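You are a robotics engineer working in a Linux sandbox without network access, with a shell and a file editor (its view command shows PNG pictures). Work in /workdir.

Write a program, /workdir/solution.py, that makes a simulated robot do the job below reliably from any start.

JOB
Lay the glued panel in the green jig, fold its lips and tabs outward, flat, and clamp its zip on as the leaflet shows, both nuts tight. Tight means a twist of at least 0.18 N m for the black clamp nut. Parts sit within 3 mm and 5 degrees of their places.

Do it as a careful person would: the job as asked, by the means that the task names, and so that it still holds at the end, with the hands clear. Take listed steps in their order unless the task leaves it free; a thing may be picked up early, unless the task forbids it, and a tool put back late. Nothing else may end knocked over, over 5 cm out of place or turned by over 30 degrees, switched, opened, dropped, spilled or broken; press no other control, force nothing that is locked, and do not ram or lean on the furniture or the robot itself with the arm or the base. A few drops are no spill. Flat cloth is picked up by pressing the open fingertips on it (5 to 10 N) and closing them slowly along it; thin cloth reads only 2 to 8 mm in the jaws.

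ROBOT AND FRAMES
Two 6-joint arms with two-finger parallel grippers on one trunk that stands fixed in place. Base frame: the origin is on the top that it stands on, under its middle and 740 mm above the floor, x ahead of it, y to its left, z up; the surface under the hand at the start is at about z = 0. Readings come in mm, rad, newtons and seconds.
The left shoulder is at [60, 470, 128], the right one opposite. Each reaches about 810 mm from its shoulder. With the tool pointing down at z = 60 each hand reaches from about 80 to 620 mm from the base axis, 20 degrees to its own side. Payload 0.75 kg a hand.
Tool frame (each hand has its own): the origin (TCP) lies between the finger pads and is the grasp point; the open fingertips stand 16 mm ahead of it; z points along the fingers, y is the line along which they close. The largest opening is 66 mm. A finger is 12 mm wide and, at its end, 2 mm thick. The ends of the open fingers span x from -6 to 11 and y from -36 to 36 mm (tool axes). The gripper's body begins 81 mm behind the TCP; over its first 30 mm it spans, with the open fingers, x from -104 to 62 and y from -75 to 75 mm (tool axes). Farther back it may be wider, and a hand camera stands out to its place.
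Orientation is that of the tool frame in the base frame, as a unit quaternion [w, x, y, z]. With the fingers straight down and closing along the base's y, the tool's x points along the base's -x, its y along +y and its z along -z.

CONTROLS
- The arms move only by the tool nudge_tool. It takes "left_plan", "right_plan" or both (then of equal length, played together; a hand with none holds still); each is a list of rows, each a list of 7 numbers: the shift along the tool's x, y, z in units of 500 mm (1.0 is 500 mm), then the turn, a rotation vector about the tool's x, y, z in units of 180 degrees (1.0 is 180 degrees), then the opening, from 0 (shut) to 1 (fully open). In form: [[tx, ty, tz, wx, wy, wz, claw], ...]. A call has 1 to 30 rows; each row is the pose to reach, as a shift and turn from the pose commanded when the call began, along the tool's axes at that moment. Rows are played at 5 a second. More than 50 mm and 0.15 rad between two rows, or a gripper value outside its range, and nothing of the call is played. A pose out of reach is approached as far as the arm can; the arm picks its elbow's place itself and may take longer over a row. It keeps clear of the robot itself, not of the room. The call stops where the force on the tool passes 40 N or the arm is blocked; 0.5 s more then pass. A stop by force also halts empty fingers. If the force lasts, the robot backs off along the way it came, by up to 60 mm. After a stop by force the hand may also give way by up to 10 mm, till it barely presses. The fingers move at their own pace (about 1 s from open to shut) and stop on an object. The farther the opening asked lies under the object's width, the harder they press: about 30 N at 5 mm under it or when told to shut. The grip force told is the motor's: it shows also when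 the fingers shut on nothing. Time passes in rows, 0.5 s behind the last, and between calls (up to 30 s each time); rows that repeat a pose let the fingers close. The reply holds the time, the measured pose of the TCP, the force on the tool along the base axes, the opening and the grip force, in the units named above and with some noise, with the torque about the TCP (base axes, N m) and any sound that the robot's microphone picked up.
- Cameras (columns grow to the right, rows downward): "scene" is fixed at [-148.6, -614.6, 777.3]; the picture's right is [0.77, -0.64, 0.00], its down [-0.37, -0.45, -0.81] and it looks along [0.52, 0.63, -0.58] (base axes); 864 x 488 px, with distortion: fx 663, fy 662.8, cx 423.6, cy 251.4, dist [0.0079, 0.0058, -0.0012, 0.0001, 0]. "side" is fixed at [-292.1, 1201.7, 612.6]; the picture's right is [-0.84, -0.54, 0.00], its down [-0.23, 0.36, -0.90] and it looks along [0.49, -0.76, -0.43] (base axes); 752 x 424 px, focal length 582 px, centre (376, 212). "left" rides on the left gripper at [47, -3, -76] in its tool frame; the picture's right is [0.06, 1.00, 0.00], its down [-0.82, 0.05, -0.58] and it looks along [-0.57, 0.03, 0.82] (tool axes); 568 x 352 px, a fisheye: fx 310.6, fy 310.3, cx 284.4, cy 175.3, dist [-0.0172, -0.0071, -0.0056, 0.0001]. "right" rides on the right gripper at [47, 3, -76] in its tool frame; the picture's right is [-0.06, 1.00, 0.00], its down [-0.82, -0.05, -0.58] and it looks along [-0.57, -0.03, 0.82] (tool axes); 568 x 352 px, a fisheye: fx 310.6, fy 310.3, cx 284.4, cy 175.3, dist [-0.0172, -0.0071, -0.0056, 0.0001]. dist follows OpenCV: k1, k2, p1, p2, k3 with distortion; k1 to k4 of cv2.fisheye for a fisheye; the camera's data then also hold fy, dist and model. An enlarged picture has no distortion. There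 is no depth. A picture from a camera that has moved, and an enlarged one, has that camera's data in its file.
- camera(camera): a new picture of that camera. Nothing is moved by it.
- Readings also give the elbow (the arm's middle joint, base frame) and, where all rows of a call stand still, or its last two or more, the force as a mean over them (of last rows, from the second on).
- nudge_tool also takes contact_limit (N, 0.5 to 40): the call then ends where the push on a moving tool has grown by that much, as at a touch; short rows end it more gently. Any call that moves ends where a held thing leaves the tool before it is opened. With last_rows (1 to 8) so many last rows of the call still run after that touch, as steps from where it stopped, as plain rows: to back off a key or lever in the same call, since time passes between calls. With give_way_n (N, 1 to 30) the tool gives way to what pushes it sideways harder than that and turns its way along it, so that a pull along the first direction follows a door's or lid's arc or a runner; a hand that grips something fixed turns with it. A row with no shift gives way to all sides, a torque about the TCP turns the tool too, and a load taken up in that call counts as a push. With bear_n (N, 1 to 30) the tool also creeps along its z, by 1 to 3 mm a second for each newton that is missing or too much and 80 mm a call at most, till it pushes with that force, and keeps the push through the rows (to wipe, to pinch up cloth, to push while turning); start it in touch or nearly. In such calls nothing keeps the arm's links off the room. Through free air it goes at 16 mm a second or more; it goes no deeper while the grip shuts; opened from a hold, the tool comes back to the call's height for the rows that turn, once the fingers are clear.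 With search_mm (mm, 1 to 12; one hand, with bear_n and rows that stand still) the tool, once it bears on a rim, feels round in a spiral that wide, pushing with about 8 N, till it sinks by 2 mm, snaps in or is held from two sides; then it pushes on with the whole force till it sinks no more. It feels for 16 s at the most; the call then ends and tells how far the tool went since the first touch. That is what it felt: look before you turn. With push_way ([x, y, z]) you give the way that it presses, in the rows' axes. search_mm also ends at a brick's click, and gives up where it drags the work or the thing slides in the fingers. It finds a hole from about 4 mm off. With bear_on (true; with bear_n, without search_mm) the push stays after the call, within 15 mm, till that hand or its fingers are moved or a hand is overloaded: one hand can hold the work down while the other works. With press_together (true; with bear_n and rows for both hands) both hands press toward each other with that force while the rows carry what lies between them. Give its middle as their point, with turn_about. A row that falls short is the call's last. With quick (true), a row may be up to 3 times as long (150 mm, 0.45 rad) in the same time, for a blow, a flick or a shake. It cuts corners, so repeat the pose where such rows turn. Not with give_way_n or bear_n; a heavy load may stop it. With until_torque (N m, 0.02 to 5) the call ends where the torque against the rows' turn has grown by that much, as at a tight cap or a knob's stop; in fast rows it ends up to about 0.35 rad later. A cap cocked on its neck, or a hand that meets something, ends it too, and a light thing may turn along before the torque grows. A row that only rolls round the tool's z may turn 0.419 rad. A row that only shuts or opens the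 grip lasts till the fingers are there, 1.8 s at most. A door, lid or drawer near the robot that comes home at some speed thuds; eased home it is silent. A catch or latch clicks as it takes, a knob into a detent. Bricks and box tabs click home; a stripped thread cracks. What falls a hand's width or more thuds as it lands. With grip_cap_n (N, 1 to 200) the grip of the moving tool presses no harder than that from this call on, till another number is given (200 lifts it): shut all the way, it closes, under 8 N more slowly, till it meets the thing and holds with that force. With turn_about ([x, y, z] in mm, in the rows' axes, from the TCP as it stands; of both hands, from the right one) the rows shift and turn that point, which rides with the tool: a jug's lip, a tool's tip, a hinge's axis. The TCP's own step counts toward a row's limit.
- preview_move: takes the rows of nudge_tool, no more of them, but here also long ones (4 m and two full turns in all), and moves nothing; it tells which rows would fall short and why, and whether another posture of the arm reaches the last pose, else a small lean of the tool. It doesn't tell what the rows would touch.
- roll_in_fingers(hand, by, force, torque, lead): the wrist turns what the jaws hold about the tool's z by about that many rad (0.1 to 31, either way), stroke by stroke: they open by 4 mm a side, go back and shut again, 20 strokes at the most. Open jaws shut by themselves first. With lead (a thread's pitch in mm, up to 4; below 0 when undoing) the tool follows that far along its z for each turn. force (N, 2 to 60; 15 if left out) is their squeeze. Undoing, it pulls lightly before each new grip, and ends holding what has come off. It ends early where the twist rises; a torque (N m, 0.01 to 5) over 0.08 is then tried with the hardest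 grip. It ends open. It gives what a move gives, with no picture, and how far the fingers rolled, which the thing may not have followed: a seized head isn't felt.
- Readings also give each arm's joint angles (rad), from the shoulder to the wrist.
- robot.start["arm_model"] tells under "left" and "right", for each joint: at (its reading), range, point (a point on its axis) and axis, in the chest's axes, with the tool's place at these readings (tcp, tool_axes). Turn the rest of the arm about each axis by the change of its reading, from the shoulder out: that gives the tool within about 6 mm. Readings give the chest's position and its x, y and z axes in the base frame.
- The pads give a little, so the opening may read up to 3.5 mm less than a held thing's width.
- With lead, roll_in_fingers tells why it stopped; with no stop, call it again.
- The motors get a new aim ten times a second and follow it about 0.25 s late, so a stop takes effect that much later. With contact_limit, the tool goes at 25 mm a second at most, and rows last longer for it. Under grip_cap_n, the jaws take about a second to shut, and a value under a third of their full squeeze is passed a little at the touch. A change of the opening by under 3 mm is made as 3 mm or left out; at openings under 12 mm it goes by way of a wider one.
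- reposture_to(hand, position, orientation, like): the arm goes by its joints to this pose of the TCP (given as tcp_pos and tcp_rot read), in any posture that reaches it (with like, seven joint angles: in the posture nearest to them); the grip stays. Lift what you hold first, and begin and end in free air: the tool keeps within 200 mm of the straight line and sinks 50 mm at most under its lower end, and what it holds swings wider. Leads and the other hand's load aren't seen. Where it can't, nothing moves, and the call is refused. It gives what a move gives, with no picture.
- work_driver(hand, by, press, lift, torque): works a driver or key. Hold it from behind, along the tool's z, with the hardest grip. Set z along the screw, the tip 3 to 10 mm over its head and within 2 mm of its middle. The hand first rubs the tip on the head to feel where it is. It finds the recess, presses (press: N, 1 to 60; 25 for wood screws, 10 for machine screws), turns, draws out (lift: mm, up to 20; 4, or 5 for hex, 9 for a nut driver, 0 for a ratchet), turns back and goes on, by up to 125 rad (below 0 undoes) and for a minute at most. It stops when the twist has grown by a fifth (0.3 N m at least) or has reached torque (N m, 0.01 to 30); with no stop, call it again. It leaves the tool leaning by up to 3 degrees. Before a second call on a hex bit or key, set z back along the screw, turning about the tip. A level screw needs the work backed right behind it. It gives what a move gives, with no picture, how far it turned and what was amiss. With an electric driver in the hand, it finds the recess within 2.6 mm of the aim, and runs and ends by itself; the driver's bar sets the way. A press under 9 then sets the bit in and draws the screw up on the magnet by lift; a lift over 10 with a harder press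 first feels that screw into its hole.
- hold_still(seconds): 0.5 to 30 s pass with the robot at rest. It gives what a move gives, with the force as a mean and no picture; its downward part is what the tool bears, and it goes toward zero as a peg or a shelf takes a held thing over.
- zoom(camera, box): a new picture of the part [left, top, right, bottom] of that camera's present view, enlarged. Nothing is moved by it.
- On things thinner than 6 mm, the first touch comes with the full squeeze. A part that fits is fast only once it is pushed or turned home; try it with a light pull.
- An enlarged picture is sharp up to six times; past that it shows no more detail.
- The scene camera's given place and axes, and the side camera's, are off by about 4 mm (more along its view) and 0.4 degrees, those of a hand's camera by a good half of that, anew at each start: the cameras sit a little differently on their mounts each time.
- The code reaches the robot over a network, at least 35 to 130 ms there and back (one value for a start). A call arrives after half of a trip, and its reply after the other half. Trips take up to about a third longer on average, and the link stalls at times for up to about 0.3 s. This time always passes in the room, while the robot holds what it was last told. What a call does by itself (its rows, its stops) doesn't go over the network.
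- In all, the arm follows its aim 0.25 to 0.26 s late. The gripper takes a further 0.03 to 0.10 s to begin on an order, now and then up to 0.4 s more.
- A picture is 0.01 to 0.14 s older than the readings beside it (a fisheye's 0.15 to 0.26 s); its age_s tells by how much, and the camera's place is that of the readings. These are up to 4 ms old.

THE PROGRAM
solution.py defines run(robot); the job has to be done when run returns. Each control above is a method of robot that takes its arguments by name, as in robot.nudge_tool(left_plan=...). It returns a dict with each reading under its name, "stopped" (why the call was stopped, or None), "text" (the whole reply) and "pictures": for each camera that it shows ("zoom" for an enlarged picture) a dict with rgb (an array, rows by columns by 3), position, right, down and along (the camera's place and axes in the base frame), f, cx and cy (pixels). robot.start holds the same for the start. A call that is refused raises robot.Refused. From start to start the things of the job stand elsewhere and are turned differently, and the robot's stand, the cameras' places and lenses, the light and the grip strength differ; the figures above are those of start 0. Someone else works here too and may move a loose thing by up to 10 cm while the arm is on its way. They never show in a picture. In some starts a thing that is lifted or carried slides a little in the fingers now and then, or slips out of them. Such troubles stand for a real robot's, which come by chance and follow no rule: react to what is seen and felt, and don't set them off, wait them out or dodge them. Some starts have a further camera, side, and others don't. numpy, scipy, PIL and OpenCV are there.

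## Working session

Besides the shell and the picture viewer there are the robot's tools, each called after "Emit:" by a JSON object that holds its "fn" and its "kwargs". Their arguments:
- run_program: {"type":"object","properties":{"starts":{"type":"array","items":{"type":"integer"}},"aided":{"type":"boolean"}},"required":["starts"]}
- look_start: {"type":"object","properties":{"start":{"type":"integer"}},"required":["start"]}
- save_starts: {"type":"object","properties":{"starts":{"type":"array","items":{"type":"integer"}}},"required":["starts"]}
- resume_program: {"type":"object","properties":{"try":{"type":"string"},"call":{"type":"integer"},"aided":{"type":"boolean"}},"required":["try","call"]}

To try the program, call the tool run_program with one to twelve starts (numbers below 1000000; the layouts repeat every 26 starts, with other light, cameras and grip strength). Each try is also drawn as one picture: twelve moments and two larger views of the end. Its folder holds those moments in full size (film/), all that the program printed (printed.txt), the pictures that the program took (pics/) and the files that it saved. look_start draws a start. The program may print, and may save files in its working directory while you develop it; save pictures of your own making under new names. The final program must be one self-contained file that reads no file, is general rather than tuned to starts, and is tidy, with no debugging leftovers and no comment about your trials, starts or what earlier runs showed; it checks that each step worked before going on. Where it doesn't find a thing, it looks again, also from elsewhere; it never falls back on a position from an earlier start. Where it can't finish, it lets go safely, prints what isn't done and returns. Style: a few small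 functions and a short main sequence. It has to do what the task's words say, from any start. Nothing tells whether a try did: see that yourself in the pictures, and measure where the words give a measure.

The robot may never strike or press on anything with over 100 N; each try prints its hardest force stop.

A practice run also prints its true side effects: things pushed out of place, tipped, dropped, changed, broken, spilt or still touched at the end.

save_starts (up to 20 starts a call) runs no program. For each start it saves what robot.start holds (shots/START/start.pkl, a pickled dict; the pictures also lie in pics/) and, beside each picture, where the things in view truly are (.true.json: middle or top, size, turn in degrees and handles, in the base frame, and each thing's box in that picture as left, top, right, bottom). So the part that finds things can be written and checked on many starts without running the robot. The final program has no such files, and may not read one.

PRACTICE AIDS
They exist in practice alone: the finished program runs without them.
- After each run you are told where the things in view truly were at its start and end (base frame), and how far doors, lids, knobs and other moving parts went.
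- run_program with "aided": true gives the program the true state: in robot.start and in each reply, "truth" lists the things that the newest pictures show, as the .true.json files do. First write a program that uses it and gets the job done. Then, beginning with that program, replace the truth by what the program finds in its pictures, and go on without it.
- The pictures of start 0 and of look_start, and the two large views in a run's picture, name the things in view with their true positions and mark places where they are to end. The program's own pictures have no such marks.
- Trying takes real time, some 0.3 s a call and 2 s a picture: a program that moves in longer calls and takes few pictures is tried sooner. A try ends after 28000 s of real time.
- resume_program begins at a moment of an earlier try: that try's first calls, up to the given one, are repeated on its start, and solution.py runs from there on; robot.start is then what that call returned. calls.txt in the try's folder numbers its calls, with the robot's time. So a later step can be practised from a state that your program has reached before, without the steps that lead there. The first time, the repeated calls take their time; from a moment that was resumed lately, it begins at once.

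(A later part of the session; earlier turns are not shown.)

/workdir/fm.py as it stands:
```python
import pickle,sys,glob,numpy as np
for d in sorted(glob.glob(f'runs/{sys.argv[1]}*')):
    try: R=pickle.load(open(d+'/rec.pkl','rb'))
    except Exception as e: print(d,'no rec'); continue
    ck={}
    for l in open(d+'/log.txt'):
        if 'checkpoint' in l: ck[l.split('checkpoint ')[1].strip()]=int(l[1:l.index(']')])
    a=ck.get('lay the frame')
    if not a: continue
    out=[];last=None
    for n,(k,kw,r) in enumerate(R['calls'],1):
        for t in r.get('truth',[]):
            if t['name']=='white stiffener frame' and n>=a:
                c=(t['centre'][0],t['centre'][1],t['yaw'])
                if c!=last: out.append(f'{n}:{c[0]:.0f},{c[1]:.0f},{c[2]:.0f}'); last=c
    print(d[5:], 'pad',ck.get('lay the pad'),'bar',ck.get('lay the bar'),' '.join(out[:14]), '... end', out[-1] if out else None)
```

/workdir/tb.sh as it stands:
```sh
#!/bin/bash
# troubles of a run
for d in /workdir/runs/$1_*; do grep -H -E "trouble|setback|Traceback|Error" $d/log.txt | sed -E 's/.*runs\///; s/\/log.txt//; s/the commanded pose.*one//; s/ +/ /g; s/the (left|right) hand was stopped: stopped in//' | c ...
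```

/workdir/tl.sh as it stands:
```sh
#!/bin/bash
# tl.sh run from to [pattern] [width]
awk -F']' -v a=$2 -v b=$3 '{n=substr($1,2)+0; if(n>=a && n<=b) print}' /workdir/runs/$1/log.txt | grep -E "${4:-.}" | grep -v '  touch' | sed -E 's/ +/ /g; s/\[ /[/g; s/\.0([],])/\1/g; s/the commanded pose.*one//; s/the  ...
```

```bash
cd /workdir; rm -rf bak/src_073; cp -r src bak/src_073; ./tb.sh 073; python3 fm.py 073; grep -h twists runs/073_*/log.txt | sed -E 's/.*twists//' | awk -F, '{print NF, $(NF-2), $(NF-1), $NF}' | tr '\n' ';'; echo; for d in runs/073_*; do echo "$(basename $d) $(grep -E 'grasp (panel|zip|frame|pad|bar|nut)' $d/log.txt | grep -v pregr | awk '{print $3}' | tr '\n' ' ') | 2nd nut first look: $(grep -E 'in hand' $d/log.txt | tail -3 | grep -oE 'in jig \[[^]]*\]' | head -1| sed -E 's/ +/ /g')"; done
```

```text
073_start185:[42] trouble  row 8 (left hand): the held thing left the tool; 14.2 TRUE [319.0, 310.0, 37.0] y-92.0 t17 [6.0, 68.0]
073_start190:[439] setback there is no nut on the stud
073_start191:[65] trouble the panel is no longer where it was 42.1 TRUE [305.0, 116.0, 21.0] y-90.0 t0 [20.0, 21.0]
073_start191:[88] trouble  row 5 (left hand): the held thing left the tool; 12.9 TRUE [305.0, 115.0, 21.0] y-90.0 t0 [20.0, 21.0]
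073_start192:[378] trouble the nut is no longer where it was 40.9 TRUE [269.0, 355.0, 8.0] y13.0 t0 [0.0, 15.0]
073_start193:[267] trouble the nut is no longer where it was 40.9 TRUE [345.0, 312.0, 8.0] y-96.0 t0 [0.0, 15.0]
073_start182 pad 201 bar 244 164:335,164,-90 ... end 164:335,164,-90
073_start183 pad 241 bar 288 210:335,116,90 ... end 210:335,116,90
073_start184 pad 199 bar 255 159:335,115,-90 ... end 159:335,115,-90
073_start185 pad 224 bar 270 186:336,116,-90 ... end 186:336,116,-90
073_start186 pad 240 bar 289 204:336,115,-90 ... end 204:336,115,-90
073_start187 pad 206 bar 259 167:336,115,90 197:336,114,90 ... end 197:336,114,90
073_start188 pad 214 bar 261 184:335,115,90 256:334,115,90 ... end 256:334,115,90
073_start189 pad 198 bar 239 165:335,116,-90 ... end 165:335,116,-90
073_start190 pad 258 bar 298 188:336,215,-90 242:335,216,-90 ... end 242:335,216,-90
073_start191 pad 269 bar 311 232:337,114,-90 264:336,114,-90 ... end 264:336,114,-90
073_start192 pad 240 bar 285 203:287,165,-90 278:286,165,-90 ... end 278:286,165,-90
073_start193 pad 209 bar 253 173:335,115,90 204:335,116,90 ... end 204:335,116,90
9  0.34  0.41  0.39];8  0.37  0.39  0.4];8  0.4  0.39  0.45];11  0.34  0.36  0.49];9  0.36  0.41  0.42];11  0.36  0.36  0.43];8  0.36  0.41  0.42];7  0.31  0.41  0.52];7  0.33  0.41  0.47];15  0.39  0.37  0.44];7  0.42  0.47  0.47];13  0.39  0.4  0.47];7  0.4  0.37  0.47];11  0.38  0.41  0.43];10  0.37  0.43  0.47];11  0.36  0.41  0.43];11  0.38  0.39  0.4];11  0.35  0.38  0.42];12  0.35  0.4  0.39];12  0.37  0.39  0.46];11  0.37  0.39  0.41];11  0.36  0.41  0.41];12  0.37  0.44  0.46];10  0.37  0.44  0.44];
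073_start182 panel zip frame pad bar nut nut  | 2nd nut first look: in jig [ 0.06 135.36 57.97 0.21 0.02 58.55]
073_start183 panel zip frame frame pad bar nut nut  | 2nd nut first look: in jig [ -0.33 -134.41 59.4 -0.33 -0.3 179.32]
073_start184 panel zip frame pad bar nut nut  | 2nd nut first look: in jig [ -0.48 134.7 57.12 0.31 0.24 49.76]
073_start185 panel panel zip frame pad bar nut nut  | 2nd nut first look: in jig [ -0. -134.27 56.79 0.67 0.08 29.14]
073_start186 panel zip frame pad bar nut nut  | 2nd nut first look: in jig [ 0.01 134.87 56.98 -0.09 -0.37 51.15]
073_start187 panel zip frame pad bar nut nut  | 2nd nut first look: in jig [ -0.42 135.19 57.5 0.02 0.14 51.88]
073_start188 panel zip frame pad bar nut nut  | 2nd nut first look: in jig [ -0.24 135.16 57.73 -0.14 0.2 51.58]
073_start189 panel zip frame pad bar nut nut  | 2nd nut first look: in jig [ -0.35 135.5 58.9 0.3 0.04 51.43]
073_start190 panel zip frame pad pad bar nut nut nut  | 2nd nut first look: in jig [ 0.29 -135.56 56.4 1.31 -0.03 35.23]
073_start191 panel panel panel zip frame frame pad bar nut nut  | 2nd nut first look: in jig [ -0.5 134.45 57.39 0.16 0.54 51.17]
073_start192 panel zip frame frame pad bar nut nut nut  | 2nd nut first look: in jig [ -0.05 134.64 57.36 0.09 0.09 52.24]
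073_start193 panel zip frame pad bar nut nut nut  | 2nd nut first look: in jig [ 0.12 134.97 57.77 0.2 -0.03 51.29]
```

```bash
cd /workdir; ./tl.sh 073_start191 40 125 'grip|lifted|in hand|lowered|released|seated|trouble|grasp|recognise' 190; echo; ./tl.sh 073_start190 395 470 'grip|lifted|in hand|stud|miss|stroke|setback|trouble|grasp|recognise' 190; echo;  ./tl.sh 073_start190 188 260 'grip|lifted|in hand|lowered|released|seated|trouble|grasp|dipped|pushed|tips' 190
```

```text
[41] grip 33.1 6.4 TRUE [310, 413, 15] y-90.0 t0 [14, 15]
[42] lifted 33.1 TRUE [309, 414, 33] y-90.0 t0 [32, 35]
[44] in hand 0.5439560439560439 0.3 27/41 e3/13 s0.00 [2.25 -52.47 10.12 126.76 127.49 0.25] in jig [-28.42 -1.11 45.85 0.22 -0.71 -0.3 ] TRUE [307, 115, 46] y-90.0 t1 [43, 48]
[52] in hand 0.0 0.1 30/41 e2/13 s0.00 [2.24 -52.48 10.12 126.76 127.49 0.26] in jig [-31.05 0.81 35.95 0.01 0.14 0.03] TRUE [305, 116, 36] y-90.0 t0 [35, 37]
[57] lowered [-30.85 0.49 25.25 0.01 0.05 -0.05] [4.9 -5. -0.1] TRUE [305, 116, 25] y-90.0 t0 [24, 26]
[58] released TRUE [305, 116, 21] y-90.0 t0 [20, 21]
[61] recognise panel left 2.5 53/76 e24/43 s0.04 True [298.68 112.3 29.19 -0.3 -0.32 0.04]
[63] seated? panel [-2.79 -4.66 7.49 1.44 2.22 1.01] TRUE [305, 116, 21] y-90.0 t0 [20, 21]
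[63] grasp panel left 0 -90 0 30
[65] pregrasp 17.9 41/68 e3/16 s-0.05 [300.43 110.94 27.52 1.44 2.23 1.16]
[65] trouble the panel is no longer where it was 42.1 TRUE [305, 116, 21] y-90.0 t0 [20, 21]
[69] recognise panel left 0.1 64/81 e28/45 s-0.00 True [300.24 112.37 27.61 0.33 0.27 0.39]
[71] seated? panel [-2.19 -4.19 6.42 1.46 2.06 1.02] TRUE [305, 116, 21] y-90.0 t0 [20, 21]
[71] grasp panel left -30 -90 0 30
[73] pregrasp 32.4 46/56 e7/13 s-0.26 [302.4 114.99 23.26 0.54 -0.41 0.38]
[87] grip 33.1 8.3 TRUE [305, 116, 21] y-90.0 t0 [20, 21]
[88] trouble  row 5 (left hand): the held thing left the tool;  12.9 TRUE [305, 115, 21] y-90.0 t0 [20, 21]
[92] recognise panel left 1.1 66/78 e32/44 s0.03 True [302.94 116.44 20.23 -0.01 -0.13 0.32]
[94] seated? panel [0.04 0.61 0.27 -0.09 -0.49 0.09] TRUE [305, 115, 21] y-90.0 t0 [20, 21]
[120] recognise zip scene 4.1 88/140 e23/24 s0.52 True [283.51 -107.31 15.8 1.94 -1.11 76. ]
[120] recognise zip scene 10.9 77/140 e1/24 s0.84 False [260.09 -99.79 14.06 0.01 0. 75.01]
[120] recognise zip scene 6.6 51/140 e0/24 s0.65 False [314.97 -114.92 14.08 -0.01 -0.01 75.01]
[120] recognise zip scene 2.4 72/125 e0/14 s0.35 False [382.53 -325.02 14.03 0.01 -0. -0. ]
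[120] recognise zip scene 9.3 70/140 e4/24 s0.75 False [342.53 -122.27 13.97 -0. -0. 75.01]
[120] recognise zip scene 0.6 80/140 e1/24 s-0.14 False [232.51 -92.52 14.07 0. 0. 74.99]
[120] recognise zip scene 2.0 67/140 e2/24 s0.31 False [382.53 -297.51 14.06 0. -0. -0. ]
[120] recognise zip scene 0.1 59/140 e1/24 s-0.00 False [47.53 209.95 13.98 0.01 -0.01 -5. ]
[122] recognise zip right 0.5 140/140 e24/24 s-0.12 True [285.82 -104.24 12.98 0.19 0.06 75.49]
[122] grasp zip right -45 -90 10 30
[124] pregrasp 1.1 69/69 e12/12 s-0.18 [285.37 -104.26 13.9 0.02 -0. 75.49]

[403] grip 26.9 18.3 TRUE [179, 235, 8] y-156.0 t0 [0, 15]
[404] lifted 26.9 TRUE [178, 236, 26] y-156.0 t1 [18, 33]
[406] in hand 0.9166666666666666 0.0 12/12 e11/12 s-0.00 [1.83 -0.02 18.63 127.23 127.23 0.1 ] in jig [-3.49 -133.91 65.76 0.25 0.43 34.85] TRUE [332, 82, 74] y-91.0 t1 [66, 81]
[414] in hand 0.8333333333333334 0.0 11/12 e10/12 s0.00 [1.86 -0.03 18.62 -127.22 -127.22 0.15] in jig [0.14 -136. 57.6 0.14 -0.33 35.46] TRUE [335, 79, 65] y-91.0 t1 [58, 73]
[419] over stud [2.84 -139.74 51.05 -1.2 -0.44 35.22] [-4.7 6.2 -2.2] TRUE [338, 76, 60] y-87.0 t13 [49, 72]
[419] miss [2.59 -4.41 6.68]
[421] in hand 0.9166666666666666 0.9 11/12 e11/12 s-0.07 [0.75 0.02 20.42 -126.52 -126.52 1.66] in jig [0.87 -136.33 64.69 1.37 0.36 34.82] TRUE [335, 80, 76] y-88.0 t14 [64, 88]
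[429] in hand 0.9166666666666666 0.1 11/12 e11/12 s-0.01 [0.72 0.06 20.71 -125.85 -125.85 3.06] in jig [0.29 -135.56 56.4 1.31 -0.03 35.23] TRUE [334, 81, 68] y-87.0 t12 [56, 79]
[434] over stud [0.28 -137.03 48.79 -0.94 -0.24 35.28] [4.5 -3.8 1.2] TRUE [334, 80, 61] y-76.0 t2 [53, 69]
[434] miss [0.1 -1.73 4.38]
[439] setback there is no nut on the stud
[445] recognise nut left 0.4 1/24 e0/12 s-0.00 False [334.61 80.6 46.41 -0. -0. 35.18]
[447] recognise nut scene 0.0 24/24 e12/12 s0.05 True [255.6 97.1 0.21 0. -0. 0. ]
[447] recognise nut scene 0.0 24/24 e12/12 s0.01 True [360.55 394.77 -0.67 0. 0. 0. ]
[447] recognise nut scene 0.2 7/24 e6/12 s-0.04 False [736. 46. 0. 0. 0. -0.]
[447] recognise nut scene 0.4 8/24 e4/12 s-0.06 False [654. 377. 0. -0. -0. -0.]
[447] recognise nut scene 1.7 24/24 e12/12 s-0.01 True [357.27 389.24 4.48 -0. 0. -0. ]
[447] recognise nut scene 0.1 11/24 e6/12 s-0.06 False [606. 201. 0. 0. 0. 0.]
[447] recognise nut scene 0.4 6/24 e3/12 s-0.04 False [329. 343. 0. -0. -0. -0.]
[447] recognise nut scene 0.1 5/16 e1/8 s0.02 False [-80. 43. -0. 0. -0. -0.]
[449] recognise nut left 0.7 2/24 e2/12 s0.00 False [360.55 394.77 -0.67 -0. 0. -0. ]
[449] recognise nut left 0.1 6/19 e2/12 s0.03 False [342.55 335.77 -0.67 -0. -0. 0. ]
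[451] recognise nut left 0.2 1/24 e1/12 s-0.00 False [255.6 97.1 0.21 0. 0. -0. ]
[451] recognise nut left 5.6 21/24 e11/12 s0.21 True [245.56 80.84 15.87 0. -0. -0. ]
[451] grasp nut -135 -20 67.99908152221049 left
[453] pregrasp 6.0 11/24 e5/12 s0.24 [243.28 80.67 16.03 0. -0. -45. ]
[466] grip 27.0 19.4 TRUE [246, 81, 28] y43.0 t0 [20, 35]
[467] lifted 27.0 TRUE [246, 81, 45] y43.0 t1 [38, 53]
[469] in hand 1.0 0.5 14/14 e12/12 s0.04 [7.34 0.18 18.28 -116.13 -116.1 20.82] in jig [-0.36 -134.63 69.37 -0.05 0.15 34.98] TRUE [334, 82, 78] y123.0 t1 [70, 86]

[188] seated? frame [0.65 -0.1 -0.61 0.14 2.13 0.3 ] TRUE [336, 215, 24] y-90.0 t0 [24, 25]
[192] grasp pad left 0 -90 0 30
[194] pregrasp 3.2 75/87 e11/11 s0.37 [437.75 216.27 14. 0.02 -0. -0.08]
[203] down [1.39 0.1 0. 0.1 -0.07 0.16] [5.4 -3.1 -0.1] tips -2.0097174335117245
[204] grip 28.6 11.7 TRUE [438, 215, 17] y-90.0 t0 [14, 20]
[205] lifted 28.6 TRUE [437, 216, 37] y-90.0 t0 [34, 41]
[207] in hand 0.9001623376623377 0.4 64/67 e9/11 s-0.08 [0.18 0.14 14.45 127.22 126.95 -0.23] in jig [0.22 0.15 46.13 -0.08 -0.45 0.31] TRUE [336, 215, 49] y-90.0 t1 [46, 53]
[215] in hand 1.0 0.0 67/67 e11/11 s-0.01 [-0.07 0.14 14.52 127.3 127. -0.24] in jig [0.32 0.73 36.76 0.21 -0.03 0.12] TRUE [336, 216, 40] y-90.0 t0 [36, 43]
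[216] dipped [-0.02 5.2 30.26 3. 0.23 0.1 ] [-2.2 1.7 -2.6] TRUE [336, 220, 34] y-90.0 t3 [25, 43]
[217] pushed [0.03 -0.89 32.78 2.93 0.14 0.14] [-7.7 9.9 -1.9] TRUE [336, 214, 36] y-90.0 t3 [27, 45]
[220] tips 27.3900311170785
[220] lowered [1.47 -0.57 28.87 0.89 -0.07 -0.14] [-6. 5.2 -3.2] TRUE [337, 214, 32] y-90.0 t1 [27, 37]
[221] released TRUE [336, 214, 29] y-90.0 t1 [25, 34]
[226] seated? pad [1.06 0.37 1.44 0.77 0.7 -0.12] TRUE [336, 214, 29] y-90.0 t1 [25, 34]
[226] grasp pad left 0 -90 0 30
[228] pregrasp 1.4 86/88 e11/11 s0.20 [335.74 216.35 27.45 0.81 0.58 -0.03]
[240] down [0.13 -0.25 -2.32 -0.03 -0.09 0.01] [2.9 -2.2 1.5] tips 0.3131520849234697
[241] grip 28.6 11.2 TRUE [336, 214, 30] y-90.0 t1 [25, 35]
[242] lifted 28.6 TRUE [336, 215, 47] y-90.0 t1 [41, 53]
[244] in hand 1.0 1.1 68/68 e11/11 s-0.16 [1.16 0.15 17.47 127.05 127.03 -0.23] in jig [0.14 -1.56 43.83 0.07 -0.28 0.09] TRUE [336, 213, 47] y-90.0 t1 [43, 51]
[247] in hand 0.9912280701754386 0.1 67/68 e11/11 s-0.04 [0.63 0.14 17.7 127.11 127. -0.52] in jig [-0.8 -0.15 36.79 0.23 -0.13 0.07] TRUE [335, 215, 40] y-90.0 t0 [36, 44]
[248] dipped [-1.5 4.24 32.13 3.34 -0.08 0.23] [-3.5 2.9 -2.8] TRUE [334, 219, 35] y-90.0 t3 [26, 45]
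[249] pushed [-1.1 -0.51 31.89 3.38 0.41 0.42] [-8. 9.8 -1.5] TRUE [334, 214, 35] y-90.0 t3 [25, 45]
[252] tips 29.231693084305284
[252] lowered [0.01 -0.66 27.55 0.88 0.3 0.02] [0.2 -1. -1.7] TRUE [336, 214, 31] y-90.0 t1 [26, 36]
[253] released TRUE [336, 214, 28] y-90.0 t0 [25, 31]
[258] seated? pad [0.89 -1. -1.5 -0.1 -0.28 -0.17] TRUE [336, 214, 28] y-90.0 t0 [25, 31]
```

```bash
cd /workdir && wc -l src/*.py && cat final.sh mk.sh
```

```text
  105 src/a_base.py
  104 src/b_models.py
  316 src/c_vision.py
  241 src/d_arm.py
  210 src/e_find.py
  288 src/f_job.py
  152 src/g_nuts.py
   32 src/h_main.py
 1448 total
#!/bin/bash
cd /workdir; cat src/*.py | grep -v '#DEV$' > solution.py; python3 -c "import ast;ast.parse(open('solution.py').read())"; wc solution.py
#!/bin/bash
# usage: mk.sh exp.py  -> solution.py = src/* + dev.py + exp
cd /workdir; cat src/*.py dev.py "$@" > solution.py; python3 -c "import ast;ast.parse(open('solution.py').read())"
```

```bash
cd /workdir && cat src/f_job.py
```

```text
# ---------------------------------------------------------------- laying the parts in the jig

PANEL_TOP, FRAME_TOP, BAR_TOP = JIG_TOP + 1.2, 25.5, 40.0
SLIDE = [.3, 2, 2.5, 2.5, .7, .5]                     # how far a thing may slide in the fingers


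class Handling:
    """How a part is taken and where it goes.  Heights are those of its underside, in the jig's frame."""

    def __init__(self, width, force, depth, seat, hover, floor, x=0.0, seat_x=0.0, spare=14.0):
        self.width, self.force, self.spare = width, force, spare       # between the fingers; room when they are open
        self.x, self.depth = x, depth                                  # where the fingertips go, in the part's frame
        self.seat, self.hover = shift(seat_x, 0, seat), hover          # its place; the height that clears the guides
        self.floor = floor                                             # how low the fingertips may go there


HANDLING = {
    PANEL: Handling(33.4, 6, 6, JIG_TOP, 35, JIG_TOP - 1, x=52.5, seat_x=-WINDOW_X, spare=7.6),
    ZIP: Handling(30, 8, 6.5, 22.9, 36, PANEL_TOP - 1),
    FRAME: Handling(34, 8, 5, 24, 32, PANEL_TOP + 1.5),
    PAD: Handling(30, 12, 2, 26, 36, 27.5),
    BAR: Handling(32, 30, 5, 32, STUD_TOP + 4, 30.5),
    NUT: Handling(27, 20, -2, BAR_TOP, STUD_TOP + 4, BAR_TOP),
}


def seats(bench, thing):
    """The part's place in the jig's frame, either way round if it may be.  Frame and pad have to clear the slider."""
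    seat = HANDLING[thing.model].seat
    if thing.model in (FRAME, PAD):
        zip_ = inv(bench.jig.pose) @ bench.zip.pose
        seat = level(shift(y=-zip_[1, 3]) @ zip_, seat[2, 3])
    return [seat] if thing.model in (PANEL, ZIP) else [seat, seat @ turn('z', 180)]


def seated(bench, thing, within):
    """Whether the part lies flat in its place.  The zip's ends are hard to see, but it lies flat only between them."""
    def miss():
        return min((to_step(inv(bench.jig.pose @ seat) @ thing.pose) for seat in seats(bench, thing)),
                   key=lambda step: abs(step[5]))

    if norm(miss()[:2]) > 15 or not look_aslant(bench, thing):
        return False
    x, y, z, pitch, roll, yaw = miss()
    note('seated?', thing.name, st(from_step(miss())), truth(bench.left, thing))  #DEV
    return np.hypot(x, y / 6 if thing.model is ZIP else y) < within and z < 2.5 and abs(pitch) < rad(.55) and abs(yaw) < rad(2)


def tips_of(tool):
    """The height of the lowest corner of the fingertips."""
    return apply(tool, [(TIP_X + x, 0, TIP_Z) for x in (-4, 4)])[:, 2].min()


def grasp_at(model, y, yaw, lean):
    """The tool's pose in a part's frame, with the fingertips as deep as they are to go."""
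    grasp = fingertips(np.eye(4), HANDLING[model].x, y, 0, yaw, lean)
    return shift(z=-HANDLING[model].depth - tips_of(grasp)) @ grasp


def choose_grasp(bench, thing, tried):
    """An arm and a grasp (the tool's pose in the thing's frame) that reach both the thing and its seat."""
    how = HANDLING[thing.model]
    offsets = [0, 15, -15] if thing.model is BAR else [0, 15, -15, 30, -30, 45, -45]
    options = [(abs(y) / 30 + (abs(lean) / 10) ** 1.3 + .3 * (yaw * y < 0) + .1 * (yaw > 0)
                + sum(abs(y - other) < 20 for other in tried), y, yaw, lean)
               for y in offsets for yaw in (-90, 90) for lean in range(-40, 31, 5)]
    for bend in (30, 16):
        for _, y, yaw, lean in sorted(options):
            grasp = grasp_at(thing.model, y, yaw, lean)
            for arm in (bench.left, bench.right):
                for seat in seats(bench, thing):
                    poses = [shift(z=25) @ thing.pose, shift(z=how.hover + 10 - seat[2, 3]) @ bench.jig.pose @ seat]
                    if all(arm.reaches(T @ grasp, bend) for T in poses):
                        note('grasp', thing.name, arm.name, y, yaw, lean, bend)  #DEV
                        return bench.use(arm), grasp, seat
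    raise Failed(f'no arm reaches both the {thing.name} and the jig')


def pick(bench, arm, thing, grasp, how):
    def above(height):
        return shift(z=height) @ thing.pose @ grasp

    arm.travel(above(34), how.width + how.spare)
    thing.doubt([1, 1, .1, .05, .05, .3])
    picture = arm.take()
    seen = bench.fit_thing(arm, picture, thing, widest=22)
    note('pregrasp', arm.report, st(thing.local))  #DEV
    show(arm, picture, [thing], 'pregrasp_' + thing.name)  #DEV
    if not seen:
        raise Failed(f'the {thing.name} is no longer where it was')
    ready = how.depth + thing.model.height + 7
    arm.move(above(ready), pace=10)
    arm.settle(above(ready), within=.8)
    on_frame = thing.model in (PAD, BAR) and bench.over_jig(thing.pose[:3, 3])
    arm.touch(above(on_frame * np.clip(how.floor - tips_of(above(0)), 0, how.depth + 1.5)))
    note('down', st(inv(above(0)) @ arm.tool()), arm.force, 'tips', tips_of(inv(thing.pose) @ arm.tool()))  #DEV
    if tips_of(inv(thing.pose) @ arm.tool()) > thing.model.height / 2 + 1.5:
        raise Failed(f"the fingers don't get down to the {thing.name}")
    arm.grip(0, 8, grip_cap_n=how.force)
    note('grip', arm.width, arm.reply[arm.name + '_grip_force'], truth(arm, thing))  #DEV
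    if not arm.holds(how.width):
        raise Failed(f'the fingers missed the {thing.name}')
    miss = to_step(inv(thing.pose @ grasp) @ arm.tool())
    thing.put(inv(grasp @ from_step(miss * (1, 0, 1, 0, 1, 0))), [.8, 1, 1, .5, .7, .5], arm)
    arm.move(shift(z=20) @ arm.tool(), pace=5)
    note('lifted', arm.width, truth(arm, thing))  #DEV


def look_in_hand(bench, arm, thing, how):
    """Measure the held thing and the jig under it."""
    if not arm.holds(how.width):
        raise Failed(f'the {thing.name} has slipped out')
    thing.doubt(SLIDE)
    picture = arm.take()
    bench.fit_jig(arm, picture, thing, widest=8)
    seen = bench.fit_thing(arm, picture, thing, widest=22)
    note('in hand', seen, arm.report, st(thing.local), 'in jig', st(inv(bench.jig.pose) @ thing.pose), truth(arm, thing))  #DEV
    show(arm, picture, [bench.jig, thing], 'inhand_' + thing.name)  #DEV


def line_up(bench, arm, thing, how, at):
    """Carry the held thing to just above its place; at(z) is the tool's pose that has it there at height z."""
    arm.travel(at(how.hover + 10), pace=30)
    look_in_hand(bench, arm, thing, how)
    arm.move(at(how.hover), pace=5)
    for _ in range(3):
        arm.settle(at(how.hover))
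        aim = at(how.hover)
        look_in_hand(bench, arm, thing, how)
        if norm((aim - at(how.hover))[:2, 3]) < .7:
            break


def slip_over_stud(bench, arm, thing, how, at):
    """Lower the held thing till the stud is in its hole; if it lands on the stud's top, line it up again."""
    for _ in range(3):
        line_up(bench, arm, thing, how, at)
        arm.touch(at(STUD_TOP - 9))
        note('over stud', st(inv(bench.jig.pose) @ thing.pose), arm.force, truth(arm, thing))  #DEV
        miss = (arm.tool() - at(STUD_TOP - 9))[:3, 3]
        note('miss', miss)  #DEV
        if norm(miss[:2]) < 3 and miss[2] < 5:
            return
    raise Failed(f"the {thing.name} doesn't go over the stud")


def place(bench, arm, thing, seat, how):
    def at(z, y=0.0, tilt=0.0):
        return bench.jig.pose @ shift(0, y, z) @ turn('x', tilt) @ shift(z=-seat[2, 3]) @ seat @ inv(thing.local)

    approach = slip_over_stud if thing.model is BAR else line_up
    approach(bench, arm, thing, how, at)
    last = at(seat[2, 3])
    if thing.model in (ZIP, PAD):
        # One end dips into its pocket and is pushed up to the wall; then the other end has room.
        side = -np.sign((inv(bench.jig.pose) @ arm.tool())[1, 0])
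        arm.move(at(how.hover, -4 * side), at(33, -4 * side, -3 * side), pace=3)
        note('dipped', st(inv(bench.jig.pose) @ thing.pose), arm.force, truth(arm, thing))  #DEV
        arm.move(at(33, 2.5 * side, -3 * side), pace=2, free=False)
        note('pushed', st(inv(bench.jig.pose) @ thing.pose), arm.force, truth(arm, thing))  #DEV
        spare = max(2, how.floor - tips_of(last))
        last = at(seat[2, 3] + spare, 2 * side, -side * np.degrees((spare - 1) / thing.model.corners[:, 1].max()))
    last = shift(z=max(-1, how.floor - tips_of(last))) @ last
    arm.touch(last)
    if thing.model is FRAME:                          # no guide corrects its place; seen end on, it seems a little near
        arm.settle(last @ shift(.6))
    for _ in range(3):                                # the opening fingers mustn't drag the frame
        if thing.model in (PAD, BAR) and tips_of(arm.tool()) < FRAME_TOP + 1:
            note('too low', tips_of(arm.tool()))  #DEV
            arm.move(shift(z=1.5) @ arm.tool(), pace=2, free=False)
    note('tips', tips_of(arm.tool()))  #DEV
    note('lowered', st(inv(bench.jig.pose) @ thing.pose), arm.force, truth(arm, thing))  #DEV
    arm.grip(how.width + 6, 5)
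    note('released', truth(arm, thing))  #DEV
    thing.put(bench.jig.pose @ seat, SEEN_SPREAD)
    arm.move(shift(z=25) @ arm.tool(), pace=8)


def let_go(arm):
    arm.grip(max(arm.width + 6, arm.opening), 5)
    arm.move(arm.raised(arm.tool()), pace=10)


def put_back(arm, thing, origin):
    """Put down what is still in the hand where it came from, and go up."""
    if thing.holder and arm.holds(HANDLING[thing.model].width):
        with suppress(Failed):
            arm.travel(shift(z=15) @ origin, pace=30)
        arm.touch(shift(z=(origin - arm.tool())[2, 3]) @ arm.tool())
    if thing.holder:
        thing.put(level(thing.pose, 0 if thing.model is NUT else REST_TOP), SEEN_SPREAD)
    let_go(arm)


def carry(bench, arm, thing, grasp, deliver):
    """One attempt to pick a thing up and deliver it.  False if the fingers didn't get hold of it."""
    origin, held = thing.pose @ grasp, False
    try:
        pick(bench, arm, thing, grasp, HANDLING[thing.model])
        held = True
        deliver()
    except Failed as trouble:
        print('Trying again:', trouble)
        note('trouble', trouble, arm.width, truth(arm, thing))  #DEV
        put_back(arm, thing, origin)
    return held


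def lay_flat(bench, thing):
    """A pad or bar that leans on an edge goes back on its rest.  It may stand on edge there, so a finger tips it over."""
    arm, middle = bench.use(bench.left), level(thing.pose @ shift(z=thing.model.height / 2), 0)
    yaw = min((-90, 90), key=lambda yaw: abs(wrap(yaw_of(middle) + yaw - arm.azimuth(middle @ DOWN))))
    arm.travel(fingertips(middle, z=45, yaw=yaw), 42)
    arm.settle(fingertips(middle, z=45, yaw=yaw), within=.8)
    arm.touch(fingertips(middle, z=2, yaw=yaw))
    arm.grip(0, 8, grip_cap_n=20)
    note('leaning grip', arm.width, tips_of(arm.tool()), truth(arm, thing))  #DEV
    rest, inward = shift(*bench.origins[thing][:3, 3]) @ turn('z', yaw_of(bench.jig.pose)), 20 if thing.model is PAD else -20
    arm.travel(fingertips(rest, inward, z=20, yaw=-90), pace=20)
    note('leaning carried', arm.width, truth(arm, thing))  #DEV
    arm.touch(fingertips(rest, inward, z=1, yaw=-90))
    arm.grip(44, 6)
    note('leaning released', tips_of(arm.tool()), truth(arm, thing))  #DEV
    arm.move(fingertips(rest, inward, z=20, yaw=-90), fingertips(rest, -inward, z=20, yaw=-90), pace=5)
    note('leaning swept', truth(arm, thing))  #DEV
    thing.put(rest, SEEN_SPREAD)


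def lay(bench, thing):
    """Bring a part to its seat in the jig, and see that it lies there."""
    how, tried = HANDLING[thing.model], []
    for attempt in range(9):
        locate(bench, thing)
        bench.origins.setdefault(thing, thing.pose)
        if leans(thing):
            lay_flat(bench, thing)
            continue
        if seated(bench, thing, min(1.5 + .2 * attempt, 2.8)):
            return bench.stack.add(thing)
        arm, grasp, seat = choose_grasp(bench, thing, tried)
        tried = [] if carry(bench, arm, thing, grasp, lambda: place(bench, arm, thing, seat, how)) else tried + [grasp[1, 3]]
    raise Failed(f"the {thing.name} can't be brought to its place")


# ---------------------------------------------------------------- folding

LIP_HINGE, TAB_HINGE = 5.6, 85.0                      # from the middle of the window


def fold(arm, hinge, yaw):
    """Shut fingertips go down inside a flap, sweep it outward (along x) and press it flat with their whole width."""
    def at(x, z):
        return fingertips(hinge, x, 0, z, yaw)

    arm.move(at(-3.5, 14), pace=25)
    arm.settle(at(-3.5, 14), within=1.2)
    arm.move(at(-3.5, 5.5), at(2.5, 4), at(2.5, -2), pace=2, free=False)
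    note('fold', apply(inv(hinge) @ arm.tool(), (TIP_X, 0, TIP_Z)), arm.force, lips(arm.robot))  #DEV
    arm.move(at(2.5, 14), pace=5)


def window_of(panel):
    return level(panel.pose @ shift(WINDOW_X), JIG_TOP)


def folded(bench, arm, side):
    """Seen from above one end of the window, the dark lips and the tab reach this far out only if they lie flat."""
    go_to_view(arm, window_of(bench.panel) @ shift(y=side * 88), 110, [0])
    picture = arm.take()
    bench.fit_jig(arm, picture, bench.panel, widest=8)
    bench.fit_thing(arm, picture, bench.panel, widest=8)
    edges = [[(x, side * y, 2) for x, y in [(9.7, 65), (-9, 65), (0, 89)]]]
    note('folded', side, arm.report, look_up(arm, picture, picture.tones[0], apply(window_of(bench.panel), edges)), lips(arm.robot))  #DEV
    show(arm, picture, [bench.jig, bench.panel], 'folded')  #DEV
    return (look_up(arm, picture, picture.colour('dark'), apply(window_of(bench.panel), edges)) > .5).all()


def lay_and_fold(bench):
    lay(bench, bench.panel)
    arm, window = bench.use(bench.left), window_of(bench.panel)
    arm.travel(fingertips(window, z=14), 0)
    for way, distance, yaw in [(0, LIP_HINGE, 0), (180, LIP_HINGE, 180), (90, TAB_HINGE, 180), (-90, TAB_HINGE, 0)]:
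        fold(arm, window @ turn('z', way) @ shift(distance), yaw)
    bench.panel.doubt([1, 1, 0, 0, 0, .5])
    if not all([folded(bench, arm, side) for side in (-1, 1)]):
        raise Failed("the lips and tabs don't all lie flat")
```

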